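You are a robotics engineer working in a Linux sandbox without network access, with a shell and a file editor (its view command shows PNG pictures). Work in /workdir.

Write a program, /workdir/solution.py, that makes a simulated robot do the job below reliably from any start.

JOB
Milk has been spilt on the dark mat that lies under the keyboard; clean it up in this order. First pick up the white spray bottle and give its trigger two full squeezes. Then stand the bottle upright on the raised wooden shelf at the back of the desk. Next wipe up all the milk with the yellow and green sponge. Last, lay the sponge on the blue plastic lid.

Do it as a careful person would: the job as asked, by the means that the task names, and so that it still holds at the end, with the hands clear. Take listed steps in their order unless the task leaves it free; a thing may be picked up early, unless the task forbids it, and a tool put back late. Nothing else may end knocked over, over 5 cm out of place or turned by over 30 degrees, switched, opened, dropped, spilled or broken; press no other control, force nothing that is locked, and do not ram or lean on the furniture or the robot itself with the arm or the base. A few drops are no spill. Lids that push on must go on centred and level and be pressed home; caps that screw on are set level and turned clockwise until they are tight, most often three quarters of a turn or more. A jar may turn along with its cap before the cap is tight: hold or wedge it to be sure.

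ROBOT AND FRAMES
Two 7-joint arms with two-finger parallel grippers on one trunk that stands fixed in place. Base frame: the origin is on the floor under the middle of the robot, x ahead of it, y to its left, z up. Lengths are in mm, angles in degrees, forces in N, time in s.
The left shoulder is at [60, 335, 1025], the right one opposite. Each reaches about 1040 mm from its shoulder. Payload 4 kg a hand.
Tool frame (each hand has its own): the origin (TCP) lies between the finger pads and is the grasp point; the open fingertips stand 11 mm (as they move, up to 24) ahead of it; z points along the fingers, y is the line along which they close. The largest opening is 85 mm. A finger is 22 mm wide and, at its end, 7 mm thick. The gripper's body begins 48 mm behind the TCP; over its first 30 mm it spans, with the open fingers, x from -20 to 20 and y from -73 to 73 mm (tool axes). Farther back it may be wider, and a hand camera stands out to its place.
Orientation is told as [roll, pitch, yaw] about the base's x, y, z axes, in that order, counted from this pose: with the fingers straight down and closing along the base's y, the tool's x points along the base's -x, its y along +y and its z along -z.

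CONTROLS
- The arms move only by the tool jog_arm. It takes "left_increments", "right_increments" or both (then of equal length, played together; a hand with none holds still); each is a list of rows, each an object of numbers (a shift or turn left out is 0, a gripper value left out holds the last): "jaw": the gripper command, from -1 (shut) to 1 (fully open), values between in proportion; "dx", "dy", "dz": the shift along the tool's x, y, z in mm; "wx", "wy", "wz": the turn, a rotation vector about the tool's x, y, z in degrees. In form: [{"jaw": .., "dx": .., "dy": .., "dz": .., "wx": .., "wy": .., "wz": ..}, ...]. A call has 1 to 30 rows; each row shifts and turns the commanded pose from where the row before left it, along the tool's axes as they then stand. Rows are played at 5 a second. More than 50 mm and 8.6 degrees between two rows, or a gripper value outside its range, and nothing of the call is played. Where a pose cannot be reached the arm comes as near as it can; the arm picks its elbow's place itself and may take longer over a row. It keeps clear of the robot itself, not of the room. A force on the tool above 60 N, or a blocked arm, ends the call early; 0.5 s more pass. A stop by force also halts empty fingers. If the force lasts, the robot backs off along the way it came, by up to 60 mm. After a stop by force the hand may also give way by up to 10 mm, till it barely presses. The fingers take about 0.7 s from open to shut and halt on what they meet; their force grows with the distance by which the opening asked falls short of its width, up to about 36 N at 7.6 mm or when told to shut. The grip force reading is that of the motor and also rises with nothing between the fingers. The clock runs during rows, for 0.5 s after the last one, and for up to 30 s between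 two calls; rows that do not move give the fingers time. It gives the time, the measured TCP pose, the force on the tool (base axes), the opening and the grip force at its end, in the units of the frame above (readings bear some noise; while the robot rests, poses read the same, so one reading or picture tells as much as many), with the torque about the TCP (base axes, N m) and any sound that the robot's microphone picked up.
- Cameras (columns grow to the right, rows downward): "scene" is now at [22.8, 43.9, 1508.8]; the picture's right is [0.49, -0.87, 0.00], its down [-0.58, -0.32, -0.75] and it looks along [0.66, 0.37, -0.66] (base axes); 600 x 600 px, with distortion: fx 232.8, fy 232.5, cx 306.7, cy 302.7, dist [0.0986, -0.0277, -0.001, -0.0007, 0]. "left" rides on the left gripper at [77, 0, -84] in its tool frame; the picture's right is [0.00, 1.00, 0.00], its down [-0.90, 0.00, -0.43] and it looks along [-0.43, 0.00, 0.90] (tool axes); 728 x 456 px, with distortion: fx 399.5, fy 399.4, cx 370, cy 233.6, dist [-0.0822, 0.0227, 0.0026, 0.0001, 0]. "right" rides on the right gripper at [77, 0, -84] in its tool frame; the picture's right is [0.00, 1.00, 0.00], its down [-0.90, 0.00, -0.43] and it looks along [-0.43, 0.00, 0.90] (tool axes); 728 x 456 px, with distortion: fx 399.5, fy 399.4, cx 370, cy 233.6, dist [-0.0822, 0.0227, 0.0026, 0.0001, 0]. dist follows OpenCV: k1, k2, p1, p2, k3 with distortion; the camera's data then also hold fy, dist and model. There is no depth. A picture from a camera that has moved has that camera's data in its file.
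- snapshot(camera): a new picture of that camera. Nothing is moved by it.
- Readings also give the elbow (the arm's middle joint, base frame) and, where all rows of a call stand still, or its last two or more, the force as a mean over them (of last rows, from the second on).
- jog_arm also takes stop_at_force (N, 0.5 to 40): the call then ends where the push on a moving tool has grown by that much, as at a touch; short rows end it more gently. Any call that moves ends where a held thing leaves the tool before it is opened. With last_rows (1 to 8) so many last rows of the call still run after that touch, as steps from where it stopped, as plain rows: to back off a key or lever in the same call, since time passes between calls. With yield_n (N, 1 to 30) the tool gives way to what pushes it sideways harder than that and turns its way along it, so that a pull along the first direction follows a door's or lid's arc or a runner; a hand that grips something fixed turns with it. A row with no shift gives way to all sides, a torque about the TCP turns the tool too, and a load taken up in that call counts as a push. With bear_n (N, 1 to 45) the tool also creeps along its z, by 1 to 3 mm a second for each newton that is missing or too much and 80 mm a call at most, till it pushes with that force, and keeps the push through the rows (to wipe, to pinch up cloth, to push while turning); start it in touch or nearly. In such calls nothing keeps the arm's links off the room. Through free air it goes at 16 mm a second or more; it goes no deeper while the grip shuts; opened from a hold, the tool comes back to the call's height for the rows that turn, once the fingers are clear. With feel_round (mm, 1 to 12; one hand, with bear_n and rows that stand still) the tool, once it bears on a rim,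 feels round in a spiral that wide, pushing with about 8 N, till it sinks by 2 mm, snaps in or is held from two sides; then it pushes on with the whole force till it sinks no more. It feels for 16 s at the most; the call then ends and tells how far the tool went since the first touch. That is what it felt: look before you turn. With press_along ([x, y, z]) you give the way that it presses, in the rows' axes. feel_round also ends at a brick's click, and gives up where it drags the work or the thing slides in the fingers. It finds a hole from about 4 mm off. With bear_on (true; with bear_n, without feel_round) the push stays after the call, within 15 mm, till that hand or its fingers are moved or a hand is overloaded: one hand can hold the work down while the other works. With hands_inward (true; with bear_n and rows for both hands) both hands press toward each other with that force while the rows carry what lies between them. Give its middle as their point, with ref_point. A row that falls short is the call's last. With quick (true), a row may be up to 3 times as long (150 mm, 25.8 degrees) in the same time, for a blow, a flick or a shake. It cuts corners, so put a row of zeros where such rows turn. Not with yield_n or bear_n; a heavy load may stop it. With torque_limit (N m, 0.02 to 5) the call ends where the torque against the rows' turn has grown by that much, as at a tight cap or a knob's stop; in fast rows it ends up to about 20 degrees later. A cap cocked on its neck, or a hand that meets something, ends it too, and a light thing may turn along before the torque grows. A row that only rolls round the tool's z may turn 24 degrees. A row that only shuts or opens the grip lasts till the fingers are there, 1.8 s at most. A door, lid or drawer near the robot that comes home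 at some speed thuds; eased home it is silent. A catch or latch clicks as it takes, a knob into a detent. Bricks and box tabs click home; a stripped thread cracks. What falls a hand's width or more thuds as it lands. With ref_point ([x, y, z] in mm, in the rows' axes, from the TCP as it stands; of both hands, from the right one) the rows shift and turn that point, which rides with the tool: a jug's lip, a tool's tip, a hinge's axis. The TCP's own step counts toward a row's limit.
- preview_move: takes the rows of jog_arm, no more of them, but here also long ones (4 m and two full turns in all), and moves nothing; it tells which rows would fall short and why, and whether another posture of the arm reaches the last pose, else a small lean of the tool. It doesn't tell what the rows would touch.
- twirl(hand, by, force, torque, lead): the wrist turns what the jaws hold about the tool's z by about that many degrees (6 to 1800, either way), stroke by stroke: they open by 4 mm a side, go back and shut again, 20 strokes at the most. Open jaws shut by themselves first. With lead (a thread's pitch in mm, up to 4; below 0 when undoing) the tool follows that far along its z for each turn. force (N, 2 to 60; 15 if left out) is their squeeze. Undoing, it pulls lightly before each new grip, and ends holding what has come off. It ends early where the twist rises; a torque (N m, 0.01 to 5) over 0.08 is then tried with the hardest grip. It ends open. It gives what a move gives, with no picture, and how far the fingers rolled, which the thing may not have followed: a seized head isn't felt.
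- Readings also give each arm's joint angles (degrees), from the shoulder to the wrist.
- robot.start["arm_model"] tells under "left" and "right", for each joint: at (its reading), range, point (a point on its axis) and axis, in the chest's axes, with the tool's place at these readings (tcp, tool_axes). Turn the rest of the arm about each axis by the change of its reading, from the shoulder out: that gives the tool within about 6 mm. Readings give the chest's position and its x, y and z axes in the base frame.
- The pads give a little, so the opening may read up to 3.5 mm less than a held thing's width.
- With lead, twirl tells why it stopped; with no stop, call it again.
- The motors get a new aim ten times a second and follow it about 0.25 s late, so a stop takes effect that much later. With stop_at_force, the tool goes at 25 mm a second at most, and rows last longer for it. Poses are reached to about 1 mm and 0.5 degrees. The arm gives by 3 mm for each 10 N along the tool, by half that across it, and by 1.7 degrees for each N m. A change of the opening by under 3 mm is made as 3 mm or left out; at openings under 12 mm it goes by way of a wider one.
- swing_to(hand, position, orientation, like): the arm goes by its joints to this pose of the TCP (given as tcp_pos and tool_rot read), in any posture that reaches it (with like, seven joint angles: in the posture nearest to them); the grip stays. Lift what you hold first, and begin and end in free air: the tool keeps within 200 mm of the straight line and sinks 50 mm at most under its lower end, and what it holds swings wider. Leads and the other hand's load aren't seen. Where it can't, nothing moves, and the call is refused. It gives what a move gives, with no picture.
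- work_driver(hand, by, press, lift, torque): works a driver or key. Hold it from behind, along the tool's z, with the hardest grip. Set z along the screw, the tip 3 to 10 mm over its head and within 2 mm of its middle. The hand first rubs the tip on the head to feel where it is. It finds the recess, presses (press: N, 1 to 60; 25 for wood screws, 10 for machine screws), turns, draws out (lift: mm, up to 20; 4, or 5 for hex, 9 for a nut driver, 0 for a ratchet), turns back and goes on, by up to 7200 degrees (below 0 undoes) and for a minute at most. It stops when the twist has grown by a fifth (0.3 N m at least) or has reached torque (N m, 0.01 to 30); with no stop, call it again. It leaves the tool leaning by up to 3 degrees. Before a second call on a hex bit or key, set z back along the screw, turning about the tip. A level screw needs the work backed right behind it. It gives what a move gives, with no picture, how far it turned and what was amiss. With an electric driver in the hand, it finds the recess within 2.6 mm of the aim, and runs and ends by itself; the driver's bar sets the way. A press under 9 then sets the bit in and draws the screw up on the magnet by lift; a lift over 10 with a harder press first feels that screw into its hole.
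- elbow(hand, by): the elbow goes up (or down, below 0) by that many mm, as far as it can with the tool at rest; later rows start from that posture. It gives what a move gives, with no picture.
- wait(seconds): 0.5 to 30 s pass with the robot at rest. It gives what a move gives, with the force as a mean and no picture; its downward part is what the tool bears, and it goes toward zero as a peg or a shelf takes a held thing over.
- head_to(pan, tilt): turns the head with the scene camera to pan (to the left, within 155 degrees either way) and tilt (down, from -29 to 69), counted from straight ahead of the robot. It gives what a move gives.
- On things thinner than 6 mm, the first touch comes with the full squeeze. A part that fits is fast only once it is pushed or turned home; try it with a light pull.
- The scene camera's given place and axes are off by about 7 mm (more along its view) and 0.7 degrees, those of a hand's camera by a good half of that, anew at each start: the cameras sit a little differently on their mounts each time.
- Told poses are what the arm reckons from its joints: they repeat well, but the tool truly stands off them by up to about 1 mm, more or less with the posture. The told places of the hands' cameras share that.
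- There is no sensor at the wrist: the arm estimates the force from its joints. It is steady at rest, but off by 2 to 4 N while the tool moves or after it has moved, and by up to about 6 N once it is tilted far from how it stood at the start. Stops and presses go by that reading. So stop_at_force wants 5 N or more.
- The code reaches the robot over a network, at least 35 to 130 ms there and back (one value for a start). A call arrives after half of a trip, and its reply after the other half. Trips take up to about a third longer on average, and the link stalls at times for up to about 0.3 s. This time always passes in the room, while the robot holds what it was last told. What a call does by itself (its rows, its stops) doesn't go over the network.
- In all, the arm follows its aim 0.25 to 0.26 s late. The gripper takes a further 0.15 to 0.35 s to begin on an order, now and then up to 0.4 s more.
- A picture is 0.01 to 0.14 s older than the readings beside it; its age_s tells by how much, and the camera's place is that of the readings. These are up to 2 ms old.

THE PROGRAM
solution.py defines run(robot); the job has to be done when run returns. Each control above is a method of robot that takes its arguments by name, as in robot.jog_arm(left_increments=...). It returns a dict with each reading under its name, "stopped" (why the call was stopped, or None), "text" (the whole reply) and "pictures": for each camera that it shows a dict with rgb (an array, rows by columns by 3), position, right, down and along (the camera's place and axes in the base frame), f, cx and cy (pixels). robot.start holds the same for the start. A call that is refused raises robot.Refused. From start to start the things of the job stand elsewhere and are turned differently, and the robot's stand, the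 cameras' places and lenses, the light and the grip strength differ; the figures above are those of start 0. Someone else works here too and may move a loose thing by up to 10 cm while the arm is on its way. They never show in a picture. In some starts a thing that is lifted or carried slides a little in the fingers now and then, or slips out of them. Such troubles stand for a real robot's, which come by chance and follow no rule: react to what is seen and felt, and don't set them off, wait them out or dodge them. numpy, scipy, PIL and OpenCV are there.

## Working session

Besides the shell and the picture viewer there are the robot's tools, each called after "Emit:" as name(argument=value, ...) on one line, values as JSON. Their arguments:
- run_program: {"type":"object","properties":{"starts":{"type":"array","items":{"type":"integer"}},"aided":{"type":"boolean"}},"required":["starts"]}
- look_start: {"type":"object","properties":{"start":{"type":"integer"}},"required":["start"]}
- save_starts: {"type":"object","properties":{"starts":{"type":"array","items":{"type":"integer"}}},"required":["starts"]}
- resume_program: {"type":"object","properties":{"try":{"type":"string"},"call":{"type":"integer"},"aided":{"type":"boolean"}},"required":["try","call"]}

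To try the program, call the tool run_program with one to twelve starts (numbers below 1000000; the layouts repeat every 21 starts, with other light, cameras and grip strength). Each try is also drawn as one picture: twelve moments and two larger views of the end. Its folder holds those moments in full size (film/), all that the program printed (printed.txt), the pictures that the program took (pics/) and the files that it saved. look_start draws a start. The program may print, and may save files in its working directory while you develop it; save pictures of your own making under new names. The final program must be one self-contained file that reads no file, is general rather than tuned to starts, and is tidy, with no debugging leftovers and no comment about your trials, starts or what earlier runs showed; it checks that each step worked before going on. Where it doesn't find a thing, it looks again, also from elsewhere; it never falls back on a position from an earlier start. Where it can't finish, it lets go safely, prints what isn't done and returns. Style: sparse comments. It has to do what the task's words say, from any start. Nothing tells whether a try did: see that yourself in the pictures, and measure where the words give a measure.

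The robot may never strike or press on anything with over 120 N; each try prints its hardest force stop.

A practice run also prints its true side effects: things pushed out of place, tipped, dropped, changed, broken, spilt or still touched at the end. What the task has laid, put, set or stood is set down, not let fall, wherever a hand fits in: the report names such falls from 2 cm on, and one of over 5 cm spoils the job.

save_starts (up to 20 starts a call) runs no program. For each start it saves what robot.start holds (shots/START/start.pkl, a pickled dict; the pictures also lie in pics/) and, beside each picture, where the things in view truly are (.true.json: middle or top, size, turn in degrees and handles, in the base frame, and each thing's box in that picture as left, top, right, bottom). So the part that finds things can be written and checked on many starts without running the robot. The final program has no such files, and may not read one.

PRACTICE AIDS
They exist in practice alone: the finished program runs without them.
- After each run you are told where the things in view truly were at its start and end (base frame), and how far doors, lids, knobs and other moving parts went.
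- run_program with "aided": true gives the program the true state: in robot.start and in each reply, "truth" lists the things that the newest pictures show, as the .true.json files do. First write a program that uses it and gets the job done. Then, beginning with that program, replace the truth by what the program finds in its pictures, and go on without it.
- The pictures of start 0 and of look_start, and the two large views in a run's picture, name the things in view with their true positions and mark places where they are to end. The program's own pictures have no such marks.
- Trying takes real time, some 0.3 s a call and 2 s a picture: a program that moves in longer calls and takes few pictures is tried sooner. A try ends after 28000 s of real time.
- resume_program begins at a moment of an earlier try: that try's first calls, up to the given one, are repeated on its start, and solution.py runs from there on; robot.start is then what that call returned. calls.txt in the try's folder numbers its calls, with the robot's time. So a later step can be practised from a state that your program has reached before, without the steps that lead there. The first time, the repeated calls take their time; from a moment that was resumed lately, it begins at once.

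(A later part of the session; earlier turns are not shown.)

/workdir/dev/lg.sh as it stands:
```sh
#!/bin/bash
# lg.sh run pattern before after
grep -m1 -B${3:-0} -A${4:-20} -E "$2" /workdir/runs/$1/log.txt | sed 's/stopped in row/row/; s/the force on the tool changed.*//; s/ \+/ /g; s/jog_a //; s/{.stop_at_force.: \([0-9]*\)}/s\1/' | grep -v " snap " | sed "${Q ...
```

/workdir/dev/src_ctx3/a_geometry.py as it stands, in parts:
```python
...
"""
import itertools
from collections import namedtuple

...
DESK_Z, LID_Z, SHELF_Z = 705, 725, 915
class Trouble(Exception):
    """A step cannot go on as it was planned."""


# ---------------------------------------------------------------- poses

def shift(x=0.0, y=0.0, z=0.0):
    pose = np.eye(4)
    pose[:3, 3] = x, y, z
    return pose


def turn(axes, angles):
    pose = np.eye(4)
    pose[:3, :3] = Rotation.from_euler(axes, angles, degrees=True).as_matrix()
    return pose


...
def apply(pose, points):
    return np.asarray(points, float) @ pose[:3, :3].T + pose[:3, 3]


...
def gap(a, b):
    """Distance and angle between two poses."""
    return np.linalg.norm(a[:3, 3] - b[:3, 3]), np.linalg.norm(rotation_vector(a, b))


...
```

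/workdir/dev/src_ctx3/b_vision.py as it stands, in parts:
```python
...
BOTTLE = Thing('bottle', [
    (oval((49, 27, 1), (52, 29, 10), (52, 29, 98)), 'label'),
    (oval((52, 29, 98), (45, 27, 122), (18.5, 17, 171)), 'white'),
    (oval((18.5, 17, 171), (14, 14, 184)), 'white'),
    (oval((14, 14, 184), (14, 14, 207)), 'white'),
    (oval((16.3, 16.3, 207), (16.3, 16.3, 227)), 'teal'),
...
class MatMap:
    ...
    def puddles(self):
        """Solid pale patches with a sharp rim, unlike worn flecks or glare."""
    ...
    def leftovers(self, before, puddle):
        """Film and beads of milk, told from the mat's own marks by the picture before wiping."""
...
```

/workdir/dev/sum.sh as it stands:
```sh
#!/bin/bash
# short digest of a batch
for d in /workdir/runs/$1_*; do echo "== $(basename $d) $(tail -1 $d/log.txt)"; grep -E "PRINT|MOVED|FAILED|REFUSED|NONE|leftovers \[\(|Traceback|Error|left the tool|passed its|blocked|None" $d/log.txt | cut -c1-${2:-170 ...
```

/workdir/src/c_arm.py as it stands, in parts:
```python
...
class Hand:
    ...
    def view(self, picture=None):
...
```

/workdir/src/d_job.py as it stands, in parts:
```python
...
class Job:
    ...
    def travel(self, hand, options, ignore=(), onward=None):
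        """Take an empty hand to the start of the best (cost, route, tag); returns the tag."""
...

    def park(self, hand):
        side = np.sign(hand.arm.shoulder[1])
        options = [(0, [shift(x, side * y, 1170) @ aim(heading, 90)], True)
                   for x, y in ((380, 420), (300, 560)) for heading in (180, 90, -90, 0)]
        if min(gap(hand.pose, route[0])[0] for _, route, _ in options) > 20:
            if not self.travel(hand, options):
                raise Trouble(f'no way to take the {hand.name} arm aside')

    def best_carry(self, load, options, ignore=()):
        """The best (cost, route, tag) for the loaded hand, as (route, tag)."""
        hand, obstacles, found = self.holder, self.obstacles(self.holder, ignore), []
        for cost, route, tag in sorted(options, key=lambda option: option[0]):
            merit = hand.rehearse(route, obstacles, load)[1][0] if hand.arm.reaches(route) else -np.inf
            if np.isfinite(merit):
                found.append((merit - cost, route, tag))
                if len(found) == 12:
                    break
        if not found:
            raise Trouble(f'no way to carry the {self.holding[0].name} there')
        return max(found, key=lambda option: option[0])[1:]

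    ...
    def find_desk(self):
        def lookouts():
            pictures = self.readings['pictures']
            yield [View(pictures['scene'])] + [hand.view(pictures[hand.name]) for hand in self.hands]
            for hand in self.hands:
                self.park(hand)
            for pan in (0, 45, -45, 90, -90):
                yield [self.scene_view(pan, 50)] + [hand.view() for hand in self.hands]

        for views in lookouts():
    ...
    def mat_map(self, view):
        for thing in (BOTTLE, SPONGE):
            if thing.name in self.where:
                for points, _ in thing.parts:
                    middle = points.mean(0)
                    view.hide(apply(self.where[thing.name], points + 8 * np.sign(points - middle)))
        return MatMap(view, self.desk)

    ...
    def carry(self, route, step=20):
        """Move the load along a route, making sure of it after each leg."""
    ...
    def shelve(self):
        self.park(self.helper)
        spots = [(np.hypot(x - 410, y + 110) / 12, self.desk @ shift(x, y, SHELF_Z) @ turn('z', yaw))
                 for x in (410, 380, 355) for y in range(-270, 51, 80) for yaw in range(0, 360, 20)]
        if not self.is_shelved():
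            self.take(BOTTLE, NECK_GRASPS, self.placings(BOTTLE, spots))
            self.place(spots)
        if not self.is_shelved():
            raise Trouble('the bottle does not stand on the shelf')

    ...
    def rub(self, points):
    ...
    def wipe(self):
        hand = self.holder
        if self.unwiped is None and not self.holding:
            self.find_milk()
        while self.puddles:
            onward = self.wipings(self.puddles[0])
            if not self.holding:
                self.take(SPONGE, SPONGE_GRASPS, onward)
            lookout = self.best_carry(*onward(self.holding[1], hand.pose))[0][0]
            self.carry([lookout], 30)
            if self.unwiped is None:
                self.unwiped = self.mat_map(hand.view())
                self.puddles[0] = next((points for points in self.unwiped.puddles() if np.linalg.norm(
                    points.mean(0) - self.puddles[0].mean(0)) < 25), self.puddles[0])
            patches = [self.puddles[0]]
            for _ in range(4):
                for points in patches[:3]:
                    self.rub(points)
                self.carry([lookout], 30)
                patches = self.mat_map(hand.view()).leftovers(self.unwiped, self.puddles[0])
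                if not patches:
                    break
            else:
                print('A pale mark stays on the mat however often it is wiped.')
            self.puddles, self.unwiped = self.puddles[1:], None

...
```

```bash
cd /workdir; cat > dev/ed.py <<'E'
def sub(f,a,b):
    s=open(f).read(); assert s.count(a)==1,(f,a,s.count(a)); open(f,'w').write(s.replace(a,b))
A='/workdir/src/a_geometry.py'; B='/workdir/src/b_vision.py'; C='/workdir/src/c_arm.py'; D='/workdir/src/d_job.py'
E
python3 - <<'E'
from dev.ed import *
sub(D,'''        spots = [(np.hypot(x - 410, y + 110) / 12, self.desk @ shift(x, y, SHELF_Z) @ turn('z', yaw))
                 for x in (410, 380, 355) for y in range(-270, 51, 80) for yaw in range(0, 360, 20)]
''','''        places = [shift(x, y, SHELF_Z) @ turn('z', yaw)
                  for x, y, yaw in itertools.product((410, 385, 360), range(-270, 51, 80), range(0, 360, 20))]
        spots = [(np.hypot((place[0, 3] - 410) * 1.5, place[1, 3] + 110) / 12, self.desk @ place)
                 for place in places if apply(place, BOTTLE.parts[0][0])[:, 0].min() > 320]
''')
sub(D,'''        if min(gap(hand.pose, route[0])[0] for _, route, _ in options) > 20:
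            if not self.travel(hand, options):
                raise Trouble(f'no way to take the {hand.name} arm aside')
''','''        return min(gap(hand.pose, route[0])[0] for _, route, _ in options) < 20 or self.travel(hand, options)
''')
sub(D,'''    def park(self, hand):
''','''    def park(self, hand):
        """Take the hand up and aside; returns whether it is there."""
''')
sub(D,'''        for hand in self.hands:
            self.park(hand)


def run''','''        if not all([self.park(hand) for hand in self.hands]):
            raise Trouble('an arm has no way to go aside')


def run''')
sub(D,'''            raise Trouble(f'no way to carry the {self.holding[0].name} there')''','''            raise NoRoute(f'no way to carry the {self.holding[0].name} there')''')
sub(A,'''    """A step cannot go on as it was planned."""
''','''    """A step cannot go on as it was planned."""


class NoRoute(Trouble):
    """The arm cannot take its load there from the posture that it has."""
''')
sub(A,'''import itertools
''','''import contextlib
import itertools
''')
sub(D,'''            patches = [self.puddles[0]]
            for _ in range(4):
                for points in patches[:3]:
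                    self.rub(points)
                self.carry([lookout], 30)
                patches = self.mat_map(hand.view()).leftovers(self.unwiped, self.puddles[0])
                if not patches:
                    break
            else:
''','''            self.rub(self.puddles[0])
            for tries_left in (3, 2, 1, 0):
                self.carry([lookout], 30)
                patches = self.mat_map(hand.view()).leftovers(self.unwiped, self.puddles[0])
                if not patches or not tries_left:
                    break
                for points in patches[:3]:
                    with contextlib.suppress(NoRoute):
                        self.rub(points)
            if patches:
''')
E
./build.sh dbg; python3 dev/fake.py "[(i,0) for i in range(21)]" | cut -c1-150;  python3 dev/fake.py "[(i,s) for i in range(21) for s in (1,2,3)]" | grep -E "TROUBLE|Trace|JOGFAIL|RISE|nopick" | cut -c1-220
```

```text
(0, 0) 4s n83 b(0,60) ST[-50,-240,65 miss -20] >-125,-215,60 bN(180,15) >360,-110,120 s(0,55) rub-134,-537,-79 >0,-35,80
(1, 0) 4s n79 b(180,75) ST[10,-240,73 miss 0] >10,-260,80 bN(180,15) >360,-110,120 s(0,55) rub-134,-492,-94 >0,-70,-140
(2, 0) 4s n71 b(180,75) ST[10,-290,69 miss 0] >10,-305,80 bN(180,15) >385,-110,140 s(180,70) rub-145,-519,-68 >-0,-35,20
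(3, 0) 4s n94 b(0,60) ST[-110,-20,74 miss -20] >10,-215,20 bN(-140,15) >410,-110,80 s(180,55) rub-145,-517,-69 >0,-35,20
(4, 0) 4s n80 b(180,75) ST[-50,-240,85 miss 0] >-80,-260,80 bN(160,15) >410,-110,160 s(180,55) rub-134,-533,-83 >-35,-70,-80
(5, 0) 5s n81 b(180,75) ST[10,-90,79 miss 0] >10,-260,100 bN(180,15) >385,-110,140 s(0,45) rub-127,-458,-119 >-70,-0,-60
(6, 0) 5s n88 b(180,75) ST[-50,-20,87 miss 0] >100,-215,140 bN(160,15) >410,-110,160 s(0,45) rub-127,-458,-119 >-70,-0,-60
(7, 0) 5s n90 b(0,75) ST[-50,-240,65 miss -20] >-35,-215,60 bN(180,15) >360,-110,120 s(180,55) rub-134,-537,-79 >0,-35,20
(8, 0) 4s n84 b(0,75) ST[10,-240,53 miss -20] >-35,-215,40 bN(-160,15) >410,-110,100 s(0,55) rub-132,-552,-69 >0,-35,20
(9, 0) 4s n72 b(0,75) ST[10,-240,53 miss -20] >10,-215,40 bN(-160,15) >385,-110,100 s(0,55) rub-134,-531,-84 >0,-35,20
(10, 0) 5s n76 b(180,60) ST[-50,-240,85 miss 0] >-80,-260,100 bN(180,15) >385,-110,160 s(180,70) rub-144,-516,-70 >0,-35,20
(11, 0) 4s n71 b(180,90) ST[10,-240,73 miss 0] >-35,-260,80 bN(180,15) >385,-110,140 s(180,70) rub-141,-508,-78 >0,-70,-80
(12, 0) 5s n89 b(0,90) ST[-50,-290,84 miss 0] >-80,-305,80 bN(160,15) >410,-110,140 s(180,70) rub-145,-519,-68 >-0,-35,20
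(13, 0) 5s n105 nopick bN(-120,15) >145,-305,80 b(180,60) ST[-50,-290,84 miss 0] >-80,-305,80 bN(160,15) >410,-110,140 s(180,70) rub-145,-519,-68 >-0,
(14, 0) 4s n83 b(0,50) ST[-50,-20,67 miss -20] >-35,-215,40 bN(-160,15) >410,-110,100 s(180,55) rub-145,-517,-69 >0,-35,20
(15, 0) 4s n85 b(180,90) ST[-50,-240,85 miss 0] >-80,-260,80 bN(160,15) >385,-110,160 s(180,55) rub-145,-517,-69 >0,-35,20
(16, 0) 5s n83 b(0,75) ST[-50,-240,65 miss -20] >-35,-260,60 bN(180,15) >360,-110,120 s(180,70) rub-141,-508,-78 >0,-70,-80
(17, 0) 4s n86 b(0,60) ST[-50,-240,65 miss -20] >-35,-215,60 bN(180,15) >410,-110,120 s(180,70) rub-131,-554,-68 >-0,-35,20
(18, 0) 4s n85 b(0,75) ST[-50,-240,65 miss -20] >-35,-215,60 bN(180,15) >360,-110,120 s(180,55) rub-134,-537,-79 >0,-35,20
(19, 0) 4s n74 b(180,90) ST[-170,-290,114 miss 0] >-170,-305,100 bN(140,15) >385,-110,180 s(0,55) rub-135,-520,-93 >0,-70,-140
(20, 0) 5s n85 b(180,75) ST[10,-90,79 miss 0] >10,-260,100 bN(180,15) >410,-110,160 s(0,55) rub-127,-458,-119 >-35,-70,-80
(0, 1) 4s n95 nopick bN(-140,15) >190,-305,120 b(180,60) ST[-110,-240,98 miss 0] >-35,-260,100 bN(160,15) >385,-30,160 s(180,70) rub-124,-542,-64 >0,-35,20
(1, 1) 5s n99 nopick bN(-140,15) >100,-305,100 b(180,60) ST[10,-290,69 miss 0] >10,-305,80 bN(180,15) >360,-110,120 s(180,55) rub-134,-537,-79 >0,-35,20
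(2, 3) 4s n80 b(0,75) ST[10,-240,53 miss -20] >-80,-260,60 bN(180,15) >410,-110,140 s(180,55) rub-138,-503,-83 JOGFAIL JOGFAIL JOGFAIL JOGFAIL >-0,-35,80
(3, 1) 4s n88 nopick bN(-160,15) >100,-305,80 b(180,40) ST[70,-240,62 miss 0] >55,-260,80 bN(180,15) >385,-110,120 s(0,55) rub-145,-517,-69 >0,-35,20
(3, 2) 4s n95 nopick bN(100,15) >190,-260,180 b(180,60) ST[-50,-240,85 miss 0] >10,-260,100 bN(160,15) >385,-110,140 s(0,55) rub-134,-531,-84 >0,-35,20
(8, 3) 4s n93 nopick bN(160,15) >55,-260,180 b(180,60) ST[10,-240,73 miss 0] >10,-260,80 bN(180,15) >360,-110,120 s(0,55) rub-134,-531,-84 >0,-35,20
(9, 1) 4s n106 nopick bN(-160,15) >55,-350,100 b(180,60) ST[-50,-340,82 miss 0] >-125,-350,80 bN(160,15) >385,-110,140 s(180,55) rub-145,-517,-69 >0,-35,20
(10, 1) 5s n89 nopick bN(-120,15) >190,-350,120 b(180,50) ST[-50,-240,85 miss 0] >-80,-260,100 bN(160,15) >385,-110,160 s(180,70) rub-144,-516,-70 >0,-35,20
(13, 1) 5s n89 nopick bN(-140,15) >100,-350,80 b(180,60) ST[70,-290,57 miss 0] >100,-305,80 bN(180,15) >410,-110,120 s(180,55) rub-138,-503,-83 >-35,-70,-80
(16, 2) 4s n103 nopick bN(-160,15) >-35,-350,60 b(180,40) ST[-50,-340,82 miss -0] >-80,-350,80 bN(180,15) >360,-110,120 s(180,70) rub-141,-508,-78 >0,-35,20
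(17, 1) 4s n94 nopick bN(140,15) >190,-260,160 b(180,60) ST[70,-240,62 miss 0] >55,-260,80 bN(180,15) >410,-110,140 s(0,70) rub-131,-554,-68 >-0,-35,20
(18, 1) 4s n93 nopick bN(-100,15) >145,-260,100 b(180,50) ST[10,-240,73 miss 0] >10,-260,80 bN(180,15) >360,-110,120 s(180,55) rub-146,-523,-64 >0,-35,20
(18, 2) 4s n97 nopick bN(160,15) >145,-260,160 b(180,50) ST[-50,-240,85 miss 0] >-35,-260,100 bN(180,15) >385,-110,160 s(0,55) rub-134,-537,-79 >-35,-70,-80
(18, 3) 1s n13 JOGFAIL JOGFAIL JOGFAIL JOGFAIL JOGFAIL JOGFAIL JOGFAIL b(0,60) TROUBLE spray no way to carry the bottle there
```

Emit:
run_program(starts=[1000,1001,1002,1003,1004,1005,1006,1007,1008,1009,1010,1011], aided=false)

```text
start 1000: the program ran to its end; ended at 277 s after 139 calls; force stops 0; side effects: none; picture: runs/016_start1000/film.png
truly, at the start (base frame, mm): spray bottle middle [798.0, 341.0, 840.0], turned 72.0 degrees; spray bottle trigger middle [786.0, 306.0, 930.0], turned to -0.0 degrees (shut 0.0, open 20.0); desk shelf top [849.0, 651.0, 915.0], turned -45.0 degrees; sponge middle [611.0, 307.0, 721.0]; box lid middle [474.0, 445.0, 717.0], turned 45.0 degrees
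truly, at the end (base frame, mm): sponge middle [524.0, 401.0, 741.0]; box lid middle [474.0, 445.0, 717.0], turned 45.0 degrees
truly, parts that move: spray bottle trigger turns from 0 (shut) to 20 (open) degrees: -0 at the start, -0 to 20 on the way, -0 at the end; control key slides from 0 (shut) to 4 (open) mm: -0 at the start, -0 to -0 on the way, -0 at the end; shift key slides from 0 (shut) to 4 (open) mm: -0 at the start, -0 to -0 on the way, -0 at the end; function key slides from 0 (shut) to 4 (open) mm: -0 at the start, -0 to -0 on the way, -0 at the end; caps lock key slides from 0 (shut) to 4 (open) mm: -0 at the start, -0 to -0 on the way, -0 at the end; alt key slides from 0 (shut) to 4 (open) mm: -0 at the start, -0 to -0 on the way, -0 at the end; letter z key slides from 0 (shut) to 4 (open) mm: -0 at the start, -0 to -0 on the way, -0 at the end; tab key slides from 0 (shut) to 4 (open) mm: -0 at the start, -0 to -0 on the way, -0 at the end

start 1001: the program ran to its end; ended at 268 s after 143 calls; force stops 0; side effects: none; picture: runs/016_start1001/film.png
truly, at the start (base frame, mm): spray bottle middle [732.0, 312.0, 840.0], turned 75.0 degrees; spray bottle trigger middle [722.0, 276.0, 930.0], turned to -0.0 degrees (shut 0.0, open 20.0); sponge middle [599.0, 110.0, 721.0]; box lid middle [509.0, 410.0, 717.0], turned 45.0 degrees
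truly, at the end (base frame, mm): sponge middle [532.0, 387.0, 741.0]; box lid middle [509.0, 410.0, 717.0], turned 45.0 degrees
truly, parts that move: spray bottle trigger turns from 0 (shut) to 20 (open) degrees: -0 at the start, -0 to 20 on the way, -0 at the end; loudspeaker volume knob turns from 0 (shut) to 270 (open) degrees: 0 at the start, 0 to 0 on the way, 0 at the end; control key slides from 0 (shut) to 4 (open) mm: -0 at the start, -0 to -0 on the way, -0 at the end; shift key slides from 0 (shut) to 4 (open) mm: -0 at the start, -0 to -0 on the way, -0 at the end; caps lock key slides from 0 (shut) to 4 (open) mm: -0 at the start, -0 to -0 on the way, -0 at the end; tab key slides from 0 (shut) to 4 (open) mm: -0 at the start, -0 to -0 on the way, -0 at the end; tick key slides from 0 (shut) to 4 (open) mm: -0 at the start, -0 to -0 on the way, -0 at the end; function key slides from 0 (shut) to 4 (open) mm: -0 at the start, -0 to -0 on the way, -0 at the end

start 1002: the program ran to its end; ended at 257 s after 134 calls; force stops 0; side effects: none; picture: runs/016_start1002/film.png
truly, at the start (base frame, mm): spray bottle middle [610.0, 171.0, 840.0], turned 53.0 degrees; spray bottle trigger middle [588.0, 142.0, 930.0], turned to -0.0 degrees (shut 0.0, open 20.0); sponge middle [729.0, 239.0, 721.0]; box lid middle [509.0, 410.0, 717.0], turned 45.0 degrees
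truly, at the end (base frame, mm): sponge middle [529.0, 384.0, 741.0]; box lid middle [509.0, 410.0, 717.0], turned 45.0 degrees
truly, parts that move: spray bottle trigger turns from 0 (shut) to 20 (open) degrees: -0 at the start, -0 to 20 on the way, -0 at the end; space key slides from 0 (shut) to 4 (open) mm: -0 at the start, -0 to -0 on the way, -0 at the end; second alt key slides from 0 (shut) to 4 (open) mm: -0 at the start, -0 to -0 on the way, -0 at the end; menu key slides from 0 (shut) to 4 (open) mm: -0 at the start, -0 to -0 on the way, -0 at the end; alt key slides from 0 (shut) to 4 (open) mm: -0 at the start, -0 to -0 on the way, -0 at the end; letter n key slides from 0 (shut) to 4 (open) mm: -0 at the start, -0 to -0 on the way, -0 at the end; letter m key slides from 0 (shut) to 4 (open) mm: -0 at the start, -0 to -0 on the way, -0 at the end; letter b key slides from 0 (shut) to 4 (open) mm: -0 at the start, -0 to -0 on the way, -0 at the end

start 1003: the program ran to its end; ended at 252 s after 135 calls; force stops 0; side effects: none; picture: runs/016_start1003/film.png
truly, at the start (base frame, mm): spray bottle middle [667.0, 280.0, 840.0], turned -28.0 degrees; spray bottle trigger middle [635.0, 298.0, 930.0], turned to -0.0 degrees (shut 0.0, open 20.0); sponge middle [513.0, 210.0, 721.0]; box lid middle [474.0, 516.0, 717.0], turned 45.0 degrees
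truly, at the end (base frame, mm): sponge middle [524.0, 470.0, 741.0]; box lid middle [474.0, 516.0, 717.0], turned 45.0 degrees
truly, parts that move: spray bottle trigger turns from 0 (shut) to 20 (open) degrees: -0 at the start, -0 to 20 on the way, -0 at the end; control key slides from 0 (shut) to 4 (open) mm: -0 at the start, -0 to -0 on the way, -0 at the end; shift key slides from 0 (shut) to 4 (open) mm: -0 at the start, -0 to -0 on the way, -0 at the end; function key slides from 0 (shut) to 4 (open) mm: -0 at the start, -0 to -0 on the way, -0 at the end; caps lock key slides from 0 (shut) to 4 (open) mm: -0 at the start, -0 to -0 on the way, -0 at the end; tab key slides from 0 (shut) to 4 (open) mm: -0 at the start, -0 to -0 on the way, -0 at the end; alt key slides from 0 (shut) to 4 (open) mm: -0 at the start, -0 to -0 on the way, -0 at the end; space key slides from 0 (shut) to 4 (open) mm: -0 at the start, -0 to -0 on the way, -0 at the end

start 1004: the program ran to its end; ended at 238 s after 124 calls; force stops 0; side effects: none; picture: runs/016_start1004/film.png
truly, at the start (base frame, mm): spray bottle middle [767.0, 392.0, 840.0], turned 62.0 degrees; spray bottle trigger middle [750.0, 359.0, 930.0], turned to -0.0 degrees (shut 0.0, open 20.0); desk shelf top [849.0, 651.0, 915.0], turned -45.0 degrees; sponge middle [552.0, 148.0, 721.0]; box lid middle [474.0, 445.0, 717.0], turned 45.0 degrees
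truly, at the end (base frame, mm): sponge middle [499.0, 423.0, 741.0]; box lid middle [474.0, 445.0, 717.0], turned 45.0 degrees
truly, parts that move: spray bottle trigger turns from 0 (shut) to 20 (open) degrees: -0 at the start, -0 to 20 on the way, -0 at the end; loudspeaker volume knob turns from 0 (shut) to 270 (open) degrees: 0 at the start, 0 to 0 on the way, 0 at the end; control key slides from 0 (shut) to 4 (open) mm: -0 at the start, -0 to -0 on the way, -0 at the end; shift key slides from 0 (shut) to 4 (open) mm: -0 at the start, -0 to -0 on the way, -0 at the end; caps lock key slides from 0 (shut) to 4 (open) mm: -0 at the start, -0 to -0 on the way, -0 at the end; function key slides from 0 (shut) to 4 (open) mm: -0 at the start, -0 to -0 on the way, -0 at the end; alt key slides from 0 (shut) to 4 (open) mm: -0 at the start, -0 to -0 on the way, -0 at the end; space key slides from 0 (shut) to 4 (open) mm: -0 at the start, -0 to -0 on the way, -0 at the end

start 1005: the program ran to its end; ended at 242 s after 127 calls; force stops 0; side effects: none; picture: runs/016_start1005/film.png
truly, at the start (base frame, mm): spray bottle middle [752.0, 343.0, 840.0], turned -27.0 degrees; spray bottle trigger middle [719.0, 360.0, 930.0], turned to -0.0 degrees (shut 0.0, open 20.0); desk shelf top [884.0, 686.0, 915.0], turned -45.0 degrees; sponge middle [588.0, 178.0, 721.0]; box lid middle [509.0, 481.0, 717.0], turned 45.0 degrees
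truly, at the end (base frame, mm): sponge middle [550.0, 456.0, 741.0]; box lid middle [509.0, 481.0, 717.0], turned 45.0 degrees
truly, parts that move: spray bottle trigger turns from 0 (shut) to 20 (open) degrees: -0 at the start, -0 to 20 on the way, -0 at the end; control key slides from 0 (shut) to 4 (open) mm: -0 at the start, -0 to -0 on the way, -0 at the end; function key slides from 0 (shut) to 4 (open) mm: -0 at the start, -0 to -0 on the way, -0 at the end; shift key slides from 0 (shut) to 4 (open) mm: -0 at the start, -0 to -0 on the way, -0 at the end; space key slides from 0 (shut) to 4 (open) mm: -0 at the start, -0 to -0 on the way, -0 at the end; letter k key slides from 0 (shut) to 4 (open) mm: -0 at the start, -0 to -0 on the way, -0 at the end; dot key slides from 0 (shut) to 4 (open) mm: -0 at the start, -0 to -0 on the way, -0 at the end; letter l key slides from 0 (shut) to 4 (open) mm: -0 at the start, -0 to -0 on the way, -0 at the end

start 1006: the program ran to its end; ended at 226 s after 118 calls; force stops 0; side effects: none; picture: runs/016_start1006/film.png
truly, at the start (base frame, mm): spray bottle middle [530.0, 227.0, 840.0], turned 156.0 degrees; spray bottle trigger middle [563.0, 212.0, 930.0], turned to -0.0 degrees (shut 0.0, open 20.0); desk shelf top [849.0, 721.0, 915.0], turned -45.0 degrees; sponge middle [752.0, 331.0, 721.0]; box lid middle [474.0, 516.0, 717.0], turned 45.0 degrees
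truly, at the end (base frame, mm): sponge middle [546.0, 491.0, 741.0]; box lid middle [474.0, 516.0, 717.0], turned 45.0 degrees
truly, parts that move: spray bottle trigger turns from 0 (shut) to 20 (open) degrees: -0 at the start, -0 to 20 on the way, -0 at the end; control key slides from 0 (shut) to 4 (open) mm: -0 at the start, -0 to -0 on the way, -0 at the end; function key slides from 0 (shut) to 4 (open) mm: -0 at the start, -0 to -0 on the way, -0 at the end; shift key slides from 0 (shut) to 4 (open) mm: -0 at the start, -0 to -0 on the way, -0 at the end; alt key slides from 0 (shut) to 4 (open) mm: -0 at the start, -0 to -0 on the way, -0 at the end; caps lock key slides from 0 (shut) to 4 (open) mm: -0 at the start, -0 to -0 on the way, -0 at the end; letter z key slides from 0 (shut) to 4 (open) mm: -0 at the start, -0 to -0 on the way, -0 at the end; loudspeaker volume knob turns from 0 (shut) to 270 (open) degrees: 0 at the start, 0 to 0 on the way, 0 at the end

start 1007: the program ran to its end; ended at 235 s after 117 calls; force stops 0; side effects: none; picture: runs/016_start1007/film.png
truly, at the start (base frame, mm): spray bottle middle [341.0, -770.0, 840.0], turned 165.0 degrees; spray bottle trigger middle [376.0, -779.0, 930.0], turned to -0.0 degrees (shut 0.0, open 20.0); desk shelf top [686.0, -884.0, 915.0], turned -135.0 degrees; sponge middle [145.0, -552.0, 721.0]; box lid middle [481.0, -509.0, 717.0], turned -45.0 degrees
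truly, at the end (base frame, mm): spray bottle middle [697.0, -880.0, 1050.0], turned 96.0 degrees; spray bottle trigger middle [701.0, -916.0, 1140.0], turned to -0.0 degrees (shut 0.0, open 20.0); sponge middle [431.0, -561.0, 741.0]; box lid middle [481.0, -509.0, 717.0], turned -45.0 degrees
truly, parts that move: spray bottle trigger turns from 0 (shut) to 20 (open) degrees: -0 at the start, -0 to 20 on the way, -0 at the end; loudspeaker volume knob turns from 0 (shut) to 270 (open) degrees: 0 at the start, 0 to 0 on the way, 0 at the end; control key slides from 0 (shut) to 4 (open) mm: -0 at the start, -0 to -0 on the way, -0 at the end; function key slides from 0 (shut) to 4 (open) mm: -0 at the start, -0 to -0 on the way, -0 at the end; shift key slides from 0 (shut) to 4 (open) mm: -0 at the start, -0 to -0 on the way, -0 at the end; caps lock key slides from 0 (shut) to 4 (open) mm: -0 at the start, -0 to -0 on the way, -0 at the end; alt key slides from 0 (shut) to 4 (open) mm: -0 at the start, -0 to -0 on the way, -0 at the end; letter z key slides from 0 (shut) to 4 (open) mm: -0 at the start, -0 to -0 on the way, -0 at the end

start 1008: the program ran to its end; ended at 328 s after 165 calls; force stops 0; side effects: none; picture: runs/016_start1008/film.png
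truly, at the start (base frame, mm): spray bottle middle [806.0, 395.0, 840.0], turned 19.0 degrees; spray bottle trigger middle [772.0, 383.0, 930.0], turned to -0.0 degrees (shut 0.0, open 20.0); sponge middle [609.0, 79.0, 721.0]; box lid middle [509.0, 481.0, 717.0], turned 45.0 degrees
truly, at the end (base frame, mm): sponge middle [533.0, 457.0, 741.0]; box lid middle [509.0, 481.0, 717.0], turned 45.0 degrees
truly, parts that move: spray bottle trigger turns from 0 (shut) to 20 (open) degrees: -0 at the start, -0 to 20 on the way, -0 at the end; loudspeaker volume knob turns from 0 (shut) to 270 (open) degrees: 0 at the start, 0 to 0 on the way, 0 at the end; control key slides from 0 (shut) to 4 (open) mm: -0 at the start, -0 to -0 on the way, -0 at the end; function key slides from 0 (shut) to 4 (open) mm: -0 at the start, -0 to -0 on the way, -0 at the end; shift key slides from 0 (shut) to 4 (open) mm: -0 at the start, -0 to -0 on the way, -0 at the end; alt key slides from 0 (shut) to 4 (open) mm: -0 at the start, -0 to -0 on the way, -0 at the end; caps lock key slides from 0 (shut) to 4 (open) mm: -0 at the start, -0 to -0 on the way, -0 at the end; letter z key slides from 0 (shut) to 4 (open) mm: -0 at the start, -0 to -0 on the way, -0 at the end
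Trouble while wiping up the milk: the left arm did not get there: it fell short.

start 1009: the program ran to its end; ended at 234 s after 120 calls; force stops 0; side effects: none; picture: runs/016_start1009/film.png
truly, at the start (base frame, mm): spray bottle middle [761.0, 371.0, 840.0], turned 156.0 degrees; spray bottle trigger middle [794.0, 356.0, 930.0], turned to -0.0 degrees (shut 0.0, open 20.0); sponge middle [623.0, 179.0, 721.0]; box lid middle [509.0, 481.0, 717.0], turned 45.0 degrees
truly, at the end (base frame, mm): sponge middle [558.0, 428.0, 741.0]; box lid middle [509.0, 481.0, 717.0], turned 45.0 degrees
truly, parts that move: spray bottle trigger turns from 0 (shut) to 20 (open) degrees: -0 at the start, -0 to 20 on the way, -0 at the end; loudspeaker volume knob turns from 0 (shut) to 270 (open) degrees: 0 at the start, 0 to 0 on the way, 0 at the end; control key slides from 0 (shut) to 4 (open) mm: -0 at the start, -0 to -0 on the way, -0 at the end; shift key slides from 0 (shut) to 4 (open) mm: -0 at the start, -0 to -0 on the way, -0 at the end; function key slides from 0 (shut) to 4 (open) mm: -0 at the start, -0 to -0 on the way, -0 at the end; caps lock key slides from 0 (shut) to 4 (open) mm: -0 at the start, -0 to -0 on the way, -0 at the end; tab key slides from 0 (shut) to 4 (open) mm: -0 at the start, -0 to -0 on the way, -0 at the end; alt key slides from 0 (shut) to 4 (open) mm: -0 at the start, -0 to -0 on the way, -0 at the end

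start 1010: the program ran to its end; ended at 232 s after 130 calls; force stops 0; side effects: none; picture: runs/016_start1010/film.png
truly, at the start (base frame, mm): spray bottle middle [658.0, 218.0, 840.0], turned 97.0 degrees; spray bottle trigger middle [662.0, 182.0, 930.0], turned to -0.0 degrees (shut 0.0, open 20.0); desk shelf top [849.0, 651.0, 915.0], turned -45.0 degrees; sponge middle [537.0, 89.0, 721.0]; box lid middle [474.0, 445.0, 717.0], turned 45.0 degrees
truly, at the end (base frame, mm): sponge middle [496.0, 416.0, 741.0]; box lid middle [474.0, 445.0, 717.0], turned 45.0 degrees
truly, parts that move: spray bottle trigger turns from 0 (shut) to 20 (open) degrees: -0 at the start, -0 to 20 on the way, -0 at the end; loudspeaker volume knob turns from 0 (shut) to 270 (open) degrees: 0 at the start, 0 to 0 on the way, 0 at the end; control key slides from 0 (shut) to 4 (open) mm: -0 at the start, -0 to -0 on the way, -0 at the end; shift key slides from 0 (shut) to 4 (open) mm: -0 at the start, -0 to -0 on the way, -0 at the end; function key slides from 0 (shut) to 4 (open) mm: -0 at the start, -0 to -0 on the way, -0 at the end; caps lock key slides from 0 (shut) to 4 (open) mm: -0 at the start, -0 to -0 on the way, -0 at the end; tab key slides from 0 (shut) to 4 (open) mm: -0 at the start, -0 to -0 on the way, -0 at the end; tick key slides from 0 (shut) to 4 (open) mm: -0 at the start, -0 to -0 on the way, -0 at the end

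start 1011: the program ran to its end; ended at 251 s after 120 calls; force stops 0; side effects: none; picture: runs/016_start1011/film.png
truly, at the start (base frame, mm): spray bottle middle [839.0, 370.0, 840.0], turned 44.0 degrees; spray bottle trigger middle [812.0, 344.0, 930.0], turned to -0.0 degrees (shut 0.0, open 20.0); sponge middle [618.0, 115.0, 721.0]; box lid middle [509.0, 410.0, 717.0], turned 45.0 degrees
truly, at the end (base frame, mm): sponge middle [532.0, 385.0, 741.0]; box lid middle [509.0, 410.0, 717.0], turned 45.0 degrees
truly, parts that move: spray bottle trigger turns from 0 (shut) to 20 (open) degrees: -0 at the start, -0 to 20 on the way, -0 at the end; loudspeaker volume knob turns from 0 (shut) to 270 (open) degrees: 0 at the start, 0 to 0 on the way, 0 at the end; control key slides from 0 (shut) to 4 (open) mm: -0 at the start, -0 to -0 on the way, -0 at the end; function key slides from 0 (shut) to 4 (open) mm: -0 at the start, -0 to -0 on the way, -0 at the end; shift key slides from 0 (shut) to 4 (open) mm: -0 at the start, -0 to -0 on the way, -0 at the end; alt key slides from 0 (shut) to 4 (open) mm: -0 at the start, -0 to -0 on the way, -0 at the end; caps lock key slides from 0 (shut) to 4 (open) mm: -0 at the start, -0 to -0 on the way, -0 at the end; letter z key slides from 0 (shut) to 4 (open) mm: -0 at the start, -0 to -0 on the way, -0 at the end
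```

```bash
cd /workdir; dev/sum.sh 016; dev/lg.sh 016_start1008 "PRINT" 12 30
```

```text
== 016_start1000 [138 275s] END cpu 14
[6 14s]    snap left trigger None
[14 31s]    snap left trigger None
[17 34s]    snap left trigger None
[29 60s]    snap left trigger None
[33 69s]    snap left trigger None
[36 72s]    snap left trigger None
[46 93s]    snap right trigger None
[46 93s] hanging ('[724.  291.6 753.3] h104 up0', 'vs expected', array([-1.5,  6.1, -0.6]), np.float64(0.0)) true None
[49 95s]    snap right trigger None
[49 95s] hanging ('[724.2 290.7 752.9] h104 up0', 'vs expected', array([-1.3,  5.2, -1. ]), np.float64(0.0)) true None
== 016_start1001 [142 266s] END cpu 13
[6 13s]    snap left trigger None
[16 32s]    snap left trigger None
[19 35s]    snap left trigger None
[30 57s]    snap left trigger None
[34 64s]    snap left trigger None
[37 66s]    snap left trigger None
[47 86s]    snap right trigger None
[47 86s] hanging ('[720.5 294.4 753.5] h109 up2', 'vs expected', array([ 1.1, -3.1,  0.1]), np.float64(2.0)) true None
[50 88s]    snap right trigger None
[50 88s] hanging ('[719.8 296.2 753. ] h109 up1', 'vs expected', array([ 0.5, -1.3, -0.5]), np.float64(1.5)) true None
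== 016_start1002 [133 255s] END cpu 11
[7 15s]    snap left trigger None
[10 19s]    snap left trigger None
[17 32s]    snap left trigger None
[20 34s]    snap left trigger None
[34 64s]    snap right trigger None
[34 64s] hanging ('[644.8 200.9 751.8] h132 up1', 'vs expected', array([ 1.9, -2.2, -0.5]), np.float64(1.0)) true None
[37 66s]    snap right trigger None
[37 66s] hanging ('[643.8 202.1 751.4] h132 up1', 'vs expected', array([ 0.9, -1. , -1. ]), np.float64(0.5)) true None
[52 90s]    snap right trigger None
[52 90s] hanging ('[647.3 198.2 752. ] h132 up2', 'vs expected', array([ 3.5, -3.9,  0.6]), np.float64(1.5)) true None
== 016_start1003 [134 250s] END cpu 14
[6 13s]    snap left trigger None
[10 21s]    snap left trigger None
[13 24s]    snap left trigger None
[24 49s]    snap right trigger None
[24 49s] hanging ('[608.6 318.9 753.4] h111 up1', 'vs expected', array([-2.4,  6.4,  0.5]), np.float64(1.0)) true None
[27 51s]    snap right trigger None
[27 51s] hanging ('[608.1 320.2 753.5] h111 up1', 'vs expected', array([-2.9,  7.7,  0.4]), np.float64(1.5)) true None
[42 75s]    snap right trigger None
[42 75s] hanging ('[609.4 316.7 753.4] h111 up0', 'vs expected', array([ 1.3, -3.5, -0.1]), np.float64(1.0)) true None
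[50 92s]    snap left trigger None
== 016_start1004 [123 236s] END cpu 11
[8 15s]    snap left trigger None
[12 22s]    snap left trigger None
[15 25s]    snap left trigger None
[25 45s]    snap right trigger None
[25 45s] hanging ('[649.7 291.1 755.4] h98 up1', 'vs expected', array([-1.1,  8.4,  2.1]), np.float64(1.0)) true None
[28 47s]    snap right trigger None
[28 47s] hanging ('[650.7 285.  755. ] h98 up0', 'vs expected', array([-0.2,  2.3,  1.5]), np.float64(0.5)) true None
[43 72s]    snap right trigger None
[43 72s] hanging ('[650.2 289.2 754.9] h98 up1', 'vs expected', array([-0.5,  4.2, -0. ]), np.float64(1.0)) true None
[51 89s]    snap left trigger None
== 016_start1005 [126 240s] END cpu 11
[8 15s]    snap left trigger None
[12 22s]    snap left trigger None
[15 25s]    snap left trigger None
[25 47s]    snap right trigger None
[25 47s] hanging ('[686.  321.2 754.5] h98 up2', 'vs expected', array([-1.1,  8.7,  2.5]), np.float64(1.5)) true None
[28 49s]    snap right trigger None
[28 49s] hanging ('[686.  320.7 754.2] h98 up2', 'vs expected', array([-1. ,  8. ,  1.7]), np.float64(1.5)) true None
[43 73s]    snap right trigger None
[43 73s] hanging ('[686.6 317.  754.2] h98 up1', 'vs expected', array([ 0.5, -3.7, -0.1]), np.float64(1.0)) true None
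[51 91s]    snap left trigger None
== 016_start1006 [117 224s] END cpu 11
[4 12s]    snap left trigger None
[8 19s]    snap left trigger None
[11 22s]    snap left trigger None
[24 45s]    snap right trigger None
[24 45s] hanging ('[553.9 186.4 752.1] h162 up1', 'vs expected', array([ 4.5, -1.5, -0.5]), np.float64(1.0)) true None
[27 48s]    snap right trigger None
[27 48s] hanging ('[555.7 186.  751.6] h162 up1', 'vs expected', array([ 6.3, -2. , -0.9]), np.float64(1.5)) true None
[42 72s]    snap right trigger None
[42 72s] hanging ('[563.8 183.3 752.4] h162 up3', 'vs expected', array([ 8.1, -2.6,  0.9]), np.float64(2.0)) true None
[50 89s]    snap left trigger None
== 016_start1007 [116 232s] END cpu 11
[0 0s] spot sponge NONE 
[4 10s]    snap right trigger None
[8 18s]    snap right trigger None
[11 21s]    snap right trigger None
[21 46s]    snap left trigger None
[21 46s] hanging ('[ 420.8 -581.7  752.6] h34 up2', 'vs expected', array([-5. , -3.4,  0.1]), np.float64(2.0)) true None
[24 48s]    snap left trigger None
[24 48s] hanging ('[ 420.7 -581.6  752.1] h34 up2', 'vs expected', array([-5.1, -3.4, -0.4]), np.float64(2.0)) true None
[39 74s]    snap left trigger None
[39 74s] hanging ('[ 413.9 -586.3  752.6] h34 up4', 'vs expected', array([-6.8, -4.6,  0.5]), np.float64(2.0)) true None
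== 016_start1008 [164 326s] END cpu 14
[6 14s]    snap left trigger None
[13 26s]    snap left trigger None
[16 29s]    snap left trigger None
[27 52s]    snap right trigger None
[27 52s] hanging ('[645.4 278.4 754.9] h109 up1', 'vs expected', array([-1.1,  3.2,  0.5]), np.float64(0.5)) true None
[30 55s]    snap right trigger None
[30 55s] hanging ('[646.5 276.5 754.6] h109 up0', 'vs expected', array([-0.4,  1.2, -0. ]), np.float64(0.0)) true None
[45 79s]    snap right trigger None
[45 79s] hanging ('[646.3 277.  755.1] h109 up0', 'vs expected', array([-0.2,  0.5,  0.5]), np.float64(0.0)) true None
[53 96s]    snap left trigger None
== 016_start1009 [119 232s] END cpu 11
[12 27s]    snap left trigger None
[16 34s]    snap left trigger None
[19 36s]    snap left trigger None
[29 57s]    snap right trigger None
[29 57s] hanging ('[687.6 316.6 755.3] h119 up0', 'vs expected', array([-0.3,  0.4,  2. ]), np.float64(0.0)) true None
[32 59s]    snap right trigger None
[32 59s] hanging ('[687.9 316.2 754.9] h119 up1', 'vs expected', array([-0.3,  0.4,  1.5]), np.float64(0.0)) true None
[47 84s]    snap right trigger None
[47 84s] hanging ('[691.  310.6 754.8] h119 up2', 'vs expected', array([ 3. , -5.5, -0.1]), np.float64(1.5)) true None
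[55 101s]    snap left trigger None
== 016_start1010 [129 230s] END cpu 13
[6 13s]    snap left trigger None
[9 16s]    snap left trigger None
[12 19s]    snap scene trigger None
[16 25s]    snap left trigger None
[19 28s]    snap left trigger None
[29 48s]    snap right trigger None
[29 48s] hanging ('[682.2 255.3 749.9] h118 up0', 'vs expected', array([-1.8,  3.5, -2. ]), np.float64(0.0)) true None
[32 50s]    snap right trigger None
[32 50s] hanging ('[684.7 250.6 750.1] h118 up1', 'vs expected', array([ 0.7, -1.1, -1.9]), np.float64(1.5)) true None
[47 74s]    snap right trigger None
== 016_start1011 [119 249s] END cpu 11
[0 0s] spot bottle NONE 
[4 12s]    snap left trigger None
[8 21s]    snap left trigger None
[11 24s]    snap left trigger None
[21 47s]    snap right trigger None
[21 47s] hanging ('[487.  358.5 755.4] h113 up0', 'vs expected', array([-0.3,  1. ,  0.5]), np.float64(0.0)) true None
[24 49s]    snap right trigger None
[24 49s] hanging ('[486.1 361.5 755.5] h113 up1', 'vs expected', array([-1.6,  3.8,  0.5]), np.float64(0.5)) true None
[39 74s]    snap right trigger None
[39 74s] hanging ('[487.3 358.8 755.5] h113 up0', 'vs expected', array([ 1.2, -2.8, -0. ]), np.float64(0.5)) true None
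[105 187s] l 10 [686.4 115.5 858.1] F [ 1.2 0.5 -0.2] w 37.6 g 6.0 
[107 188s] puddles [(2721, array([819.6, 68.3, 706. ]))]
[107 188s] rub
[108 190s] l 4 [703.7 147.4 857.4] F [ 2. 0.5 -0.7] w 37.6 g 6.4 
[109 193s] l 6 [784.6 16.6 775.4] F [1.9 0.8 2.4] w 37.6 g 6.4 
[109 193s] touch_down
[110 197s] l 17 s5 [785.4 14.7 743.5] F [1.5 0.8 3.2] w 37.9 g 7.6 STOP row 17 (left hand): 
[111 204s] l 30 [841.6 121. 742.2] F [-0.5 -2.2 4.8] w 37.9 g 7.9 
[112 210s] l 30 [801. 13.1 741.2] F [1.7 3.7 4.3] w 37.9 g 9.0 
[113 217s] l 30 [831.7 105.7 740. ] F [ 0.1 -2.6 7.6] w 37.9 g 8.6 
[114 223s] l 30 [809.1 27.3 739.9] F [4.2 3.3 6.2] w 38.4 g 7.9 
[114 223s] PRINT Trouble while wiping up the milk: the left arm did not get there: it fell short.
[114 223s] let_go
[114 223s] place
[115 225s] l 3 [806.4 23.5 786. ] F [2.5 0.4 0.4] w 37.6 g 6.7 
[116 228s] l 10 [702. 176.3 793.8] F [0.9 2.5 0.1] w 37.6 g 6.4 
[116 228s] touch_down
[117 234s] l 25 s5 [702.8 177.4 742.9] F [1.6 1.8 3.2] w 37.9 g 7.7 STOP row 25 (left hand): 
[117 234s] release
[118 236s] l 6 jaw76 [702.4 177.1 741.7] F [0.8 0.4 1.3] w 76.0 g 0.0 
[119 238s] l 6 [629.6 196.4 848.4] F [0.4 0. 0.1] w 76.0 g 0.2 
[121 239s] spot sponge [700.9 175.2 705. ] h-15 up0 
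[121 239s] wipe
[121 239s] pick sponge
[122 240s] l 1 [628.6 194.4 842.4] F [1.5 1.6 0.3] w 76.0 g 0.0 
[123 242s] l 6 jaw76 [628.8 194.3 842.7] F [1.5 1.6 0.4] w 76.0 g 0.1 
[125 243s] spot sponge [701.4 175.7 705. ] h-14 up0 
[126 245s] l 4 [668.1 184. 785.3] F [0. 2.1 1. ] w 76.0 g 0.0 
[128 246s] spot sponge [701.9 176.2 705. ] h-14 up0 
[129 247s] l 2 [683. 181. 765.3] F [ 1.8 1.3 -0.6] w 76.0 g 0.1 
[130 249s] l 8 s12 [701.1 176.5 735.6] F [0.5 2. 0.3] w 76.0 g 0.0 
[131 252s] l 6 jaw36 [701.2 176.7 739.3] F [-0.2 1.3 5.6] w 37.9 g 8.8 
[132 253s] l 4 [702.3 176.2 780.3] F [1.3 0.6 0.1] w 37.6 g 6.5 
[133 255s] l 4 [703.3 147.2 858.3] F [ 3.3 -0.3 -0.6] w 37.6 g 6.1 
[133 255s] rub
[134 256s] l 1 [703.9 147.7 857.4] F [ 1.8 -1.1 1.4] w 37.6 g 6.9 
[135 258s] l 6 [784.5 14.4 774.8] F [ 1.4 0. -0.8] w 37.6 g 6.7 
[135 258s] touch_down
[136 262s] l 17 s5 [785.3 14.7 743.4] F [1.6 2.8 3.6] w 37.9 g 7.4 STOP row 17 (left hand): 
```

View /workdir/runs/016_start1008/film.png

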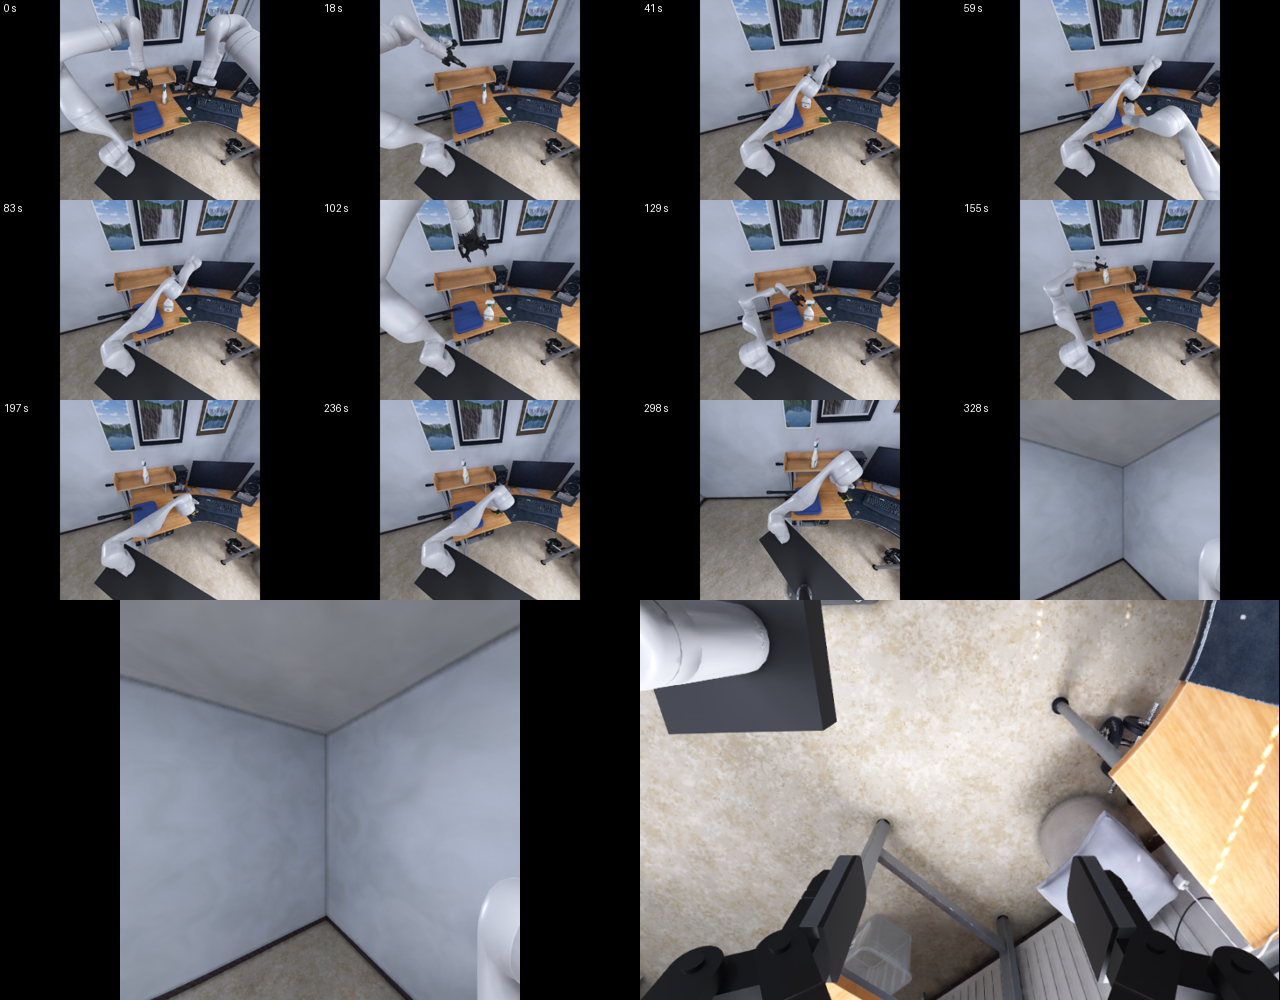

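```bash
cd /workdir; sed -i 's/|blocked|None"/|blocked|hanging None"/' dev/sum.sh; dev/sum.sh 016 | grep -v "^=="; Q='s/x/x/' W=400 dev/lg.sh 016_start1008 "PRINT" 6 0 | cut -c1-200; ls runs/016_start1008; sed -n 112,116p runs/016_start1008/calls.txt | cut -c1-400; grep -A8 "^\[135" runs/016_start1008/log.txt | cut -c1-170
```

```text
[62 114s] spot bottle NONE 
[65 116s] approach FAILED
[0 0s] spot sponge NONE 
[65 117s] spot bottle NONE 
[68 120s] approach FAILED
[114 223s] PRINT Trouble while wiping up the milk: the left arm did not get there: it fell short.
[62 102s] spot bottle NONE 
[65 104s] approach FAILED
[0 0s] spot bottle NONE 
[109 193s] touch_down
[110 197s] l 17 s5 [785.4 14.7 743.5] F [1.5 0.8 3.2] w 37.9 g 7.6 STOP row 17 (left hand): 
[111 204s] l 30 [841.6 121. 742.2] F [-0.5 -2.2 4.8] w 37.9 g 7.9 |q [ 26 73 41 59 -84 44 72]
[112 210s] l 30 [801. 13.1 741.2] F [1.7 3.7 4.3] w 37.9 g 9.0 |q [ 38 72 42 63 -83 37 64]
[113 217s] l 30 [831.7 105.7 740. ] F [ 0.1 -2.6 7.6] w 37.9 g 8.6 |q [ 27 73 41 60 -84 44 72]
[114 223s] l 30 [809.1 27.3 739.9] F [4.2 3.3 6.2] w 38.4 g 7.9 |q [ 36 72 42 63 -83 37 65]
[114 223s] PRINT Trouble while wiping up the milk: the left arm did not get there: it fell short.
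calls.txt
film
film.png
log.txt
pics
printed.txt
solution.py
112 210.2 s jog_arm
113 216.8 s jog_arm
114 223.4 s jog_arm
115 224.7 s jog_arm
116 228.1 s jog_arm
[135 258s]    jog_a l 6   [784.5  14.4 774.8] F [ 1.4  0.  -0.8] w 37.6 g 6.7   |q [ 40  67  43  68 -82  40  65]
[135 258s] touch_down
[136 262s]    jog_a l 17 {'stop_at_force': 5}  [785.3  14.7 743.4] F [1.6 2.8 3.6] w 37.9 g 7.4 STOP stopped in row 17 (left hand): the force on the tool changed by as mu
[137 269s]    jog_a l 30   [841.8 122.2 741.8] F [-0.2 -2.9  4.5] w 37.9 g 7.8   |q [ 26  73  41  59 -83  44  72]
[138 275s]    jog_a l 30   [800.7  12.7 740.9] F [2.9 2.6 5.9] w 37.9 g 8.0   |q [ 38  72  42  63 -82  38  64]
[139 282s]    jog_a l 30   [832.  106.7 740.3] F [-0.9 -2.7  4.8] w 37.9 g 7.8   |q [ 27  72  40  61 -84  43  73]
[140 288s]    jog_a l 30   [807.8  25.5 740.2] F [4.2 3.1 5.8] w 37.9 g 8.5   |q [ 36  72  41  62 -82  38  65]
[141 289s]    jog_a l 1   [796.6   6.3 740.6] F [4.  2.8 5.3] w 37.9 g 7.7   |q [ 38  72  42  63 -83  38  64]
[142 291s]    jog_a l 4   [794.6   4.8 788. ] F [2.4 0.2 0.2] w 37.6 g 7.2   |q [ 39  68  44  63 -78  42  59]
[143 293s]    jog_a l 7   [702.9 146.6 858.2] F [2.1 0.6 0.8] w 37.6 g 6.6   |q [ 35  48  42  95 -85  42  89]
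```

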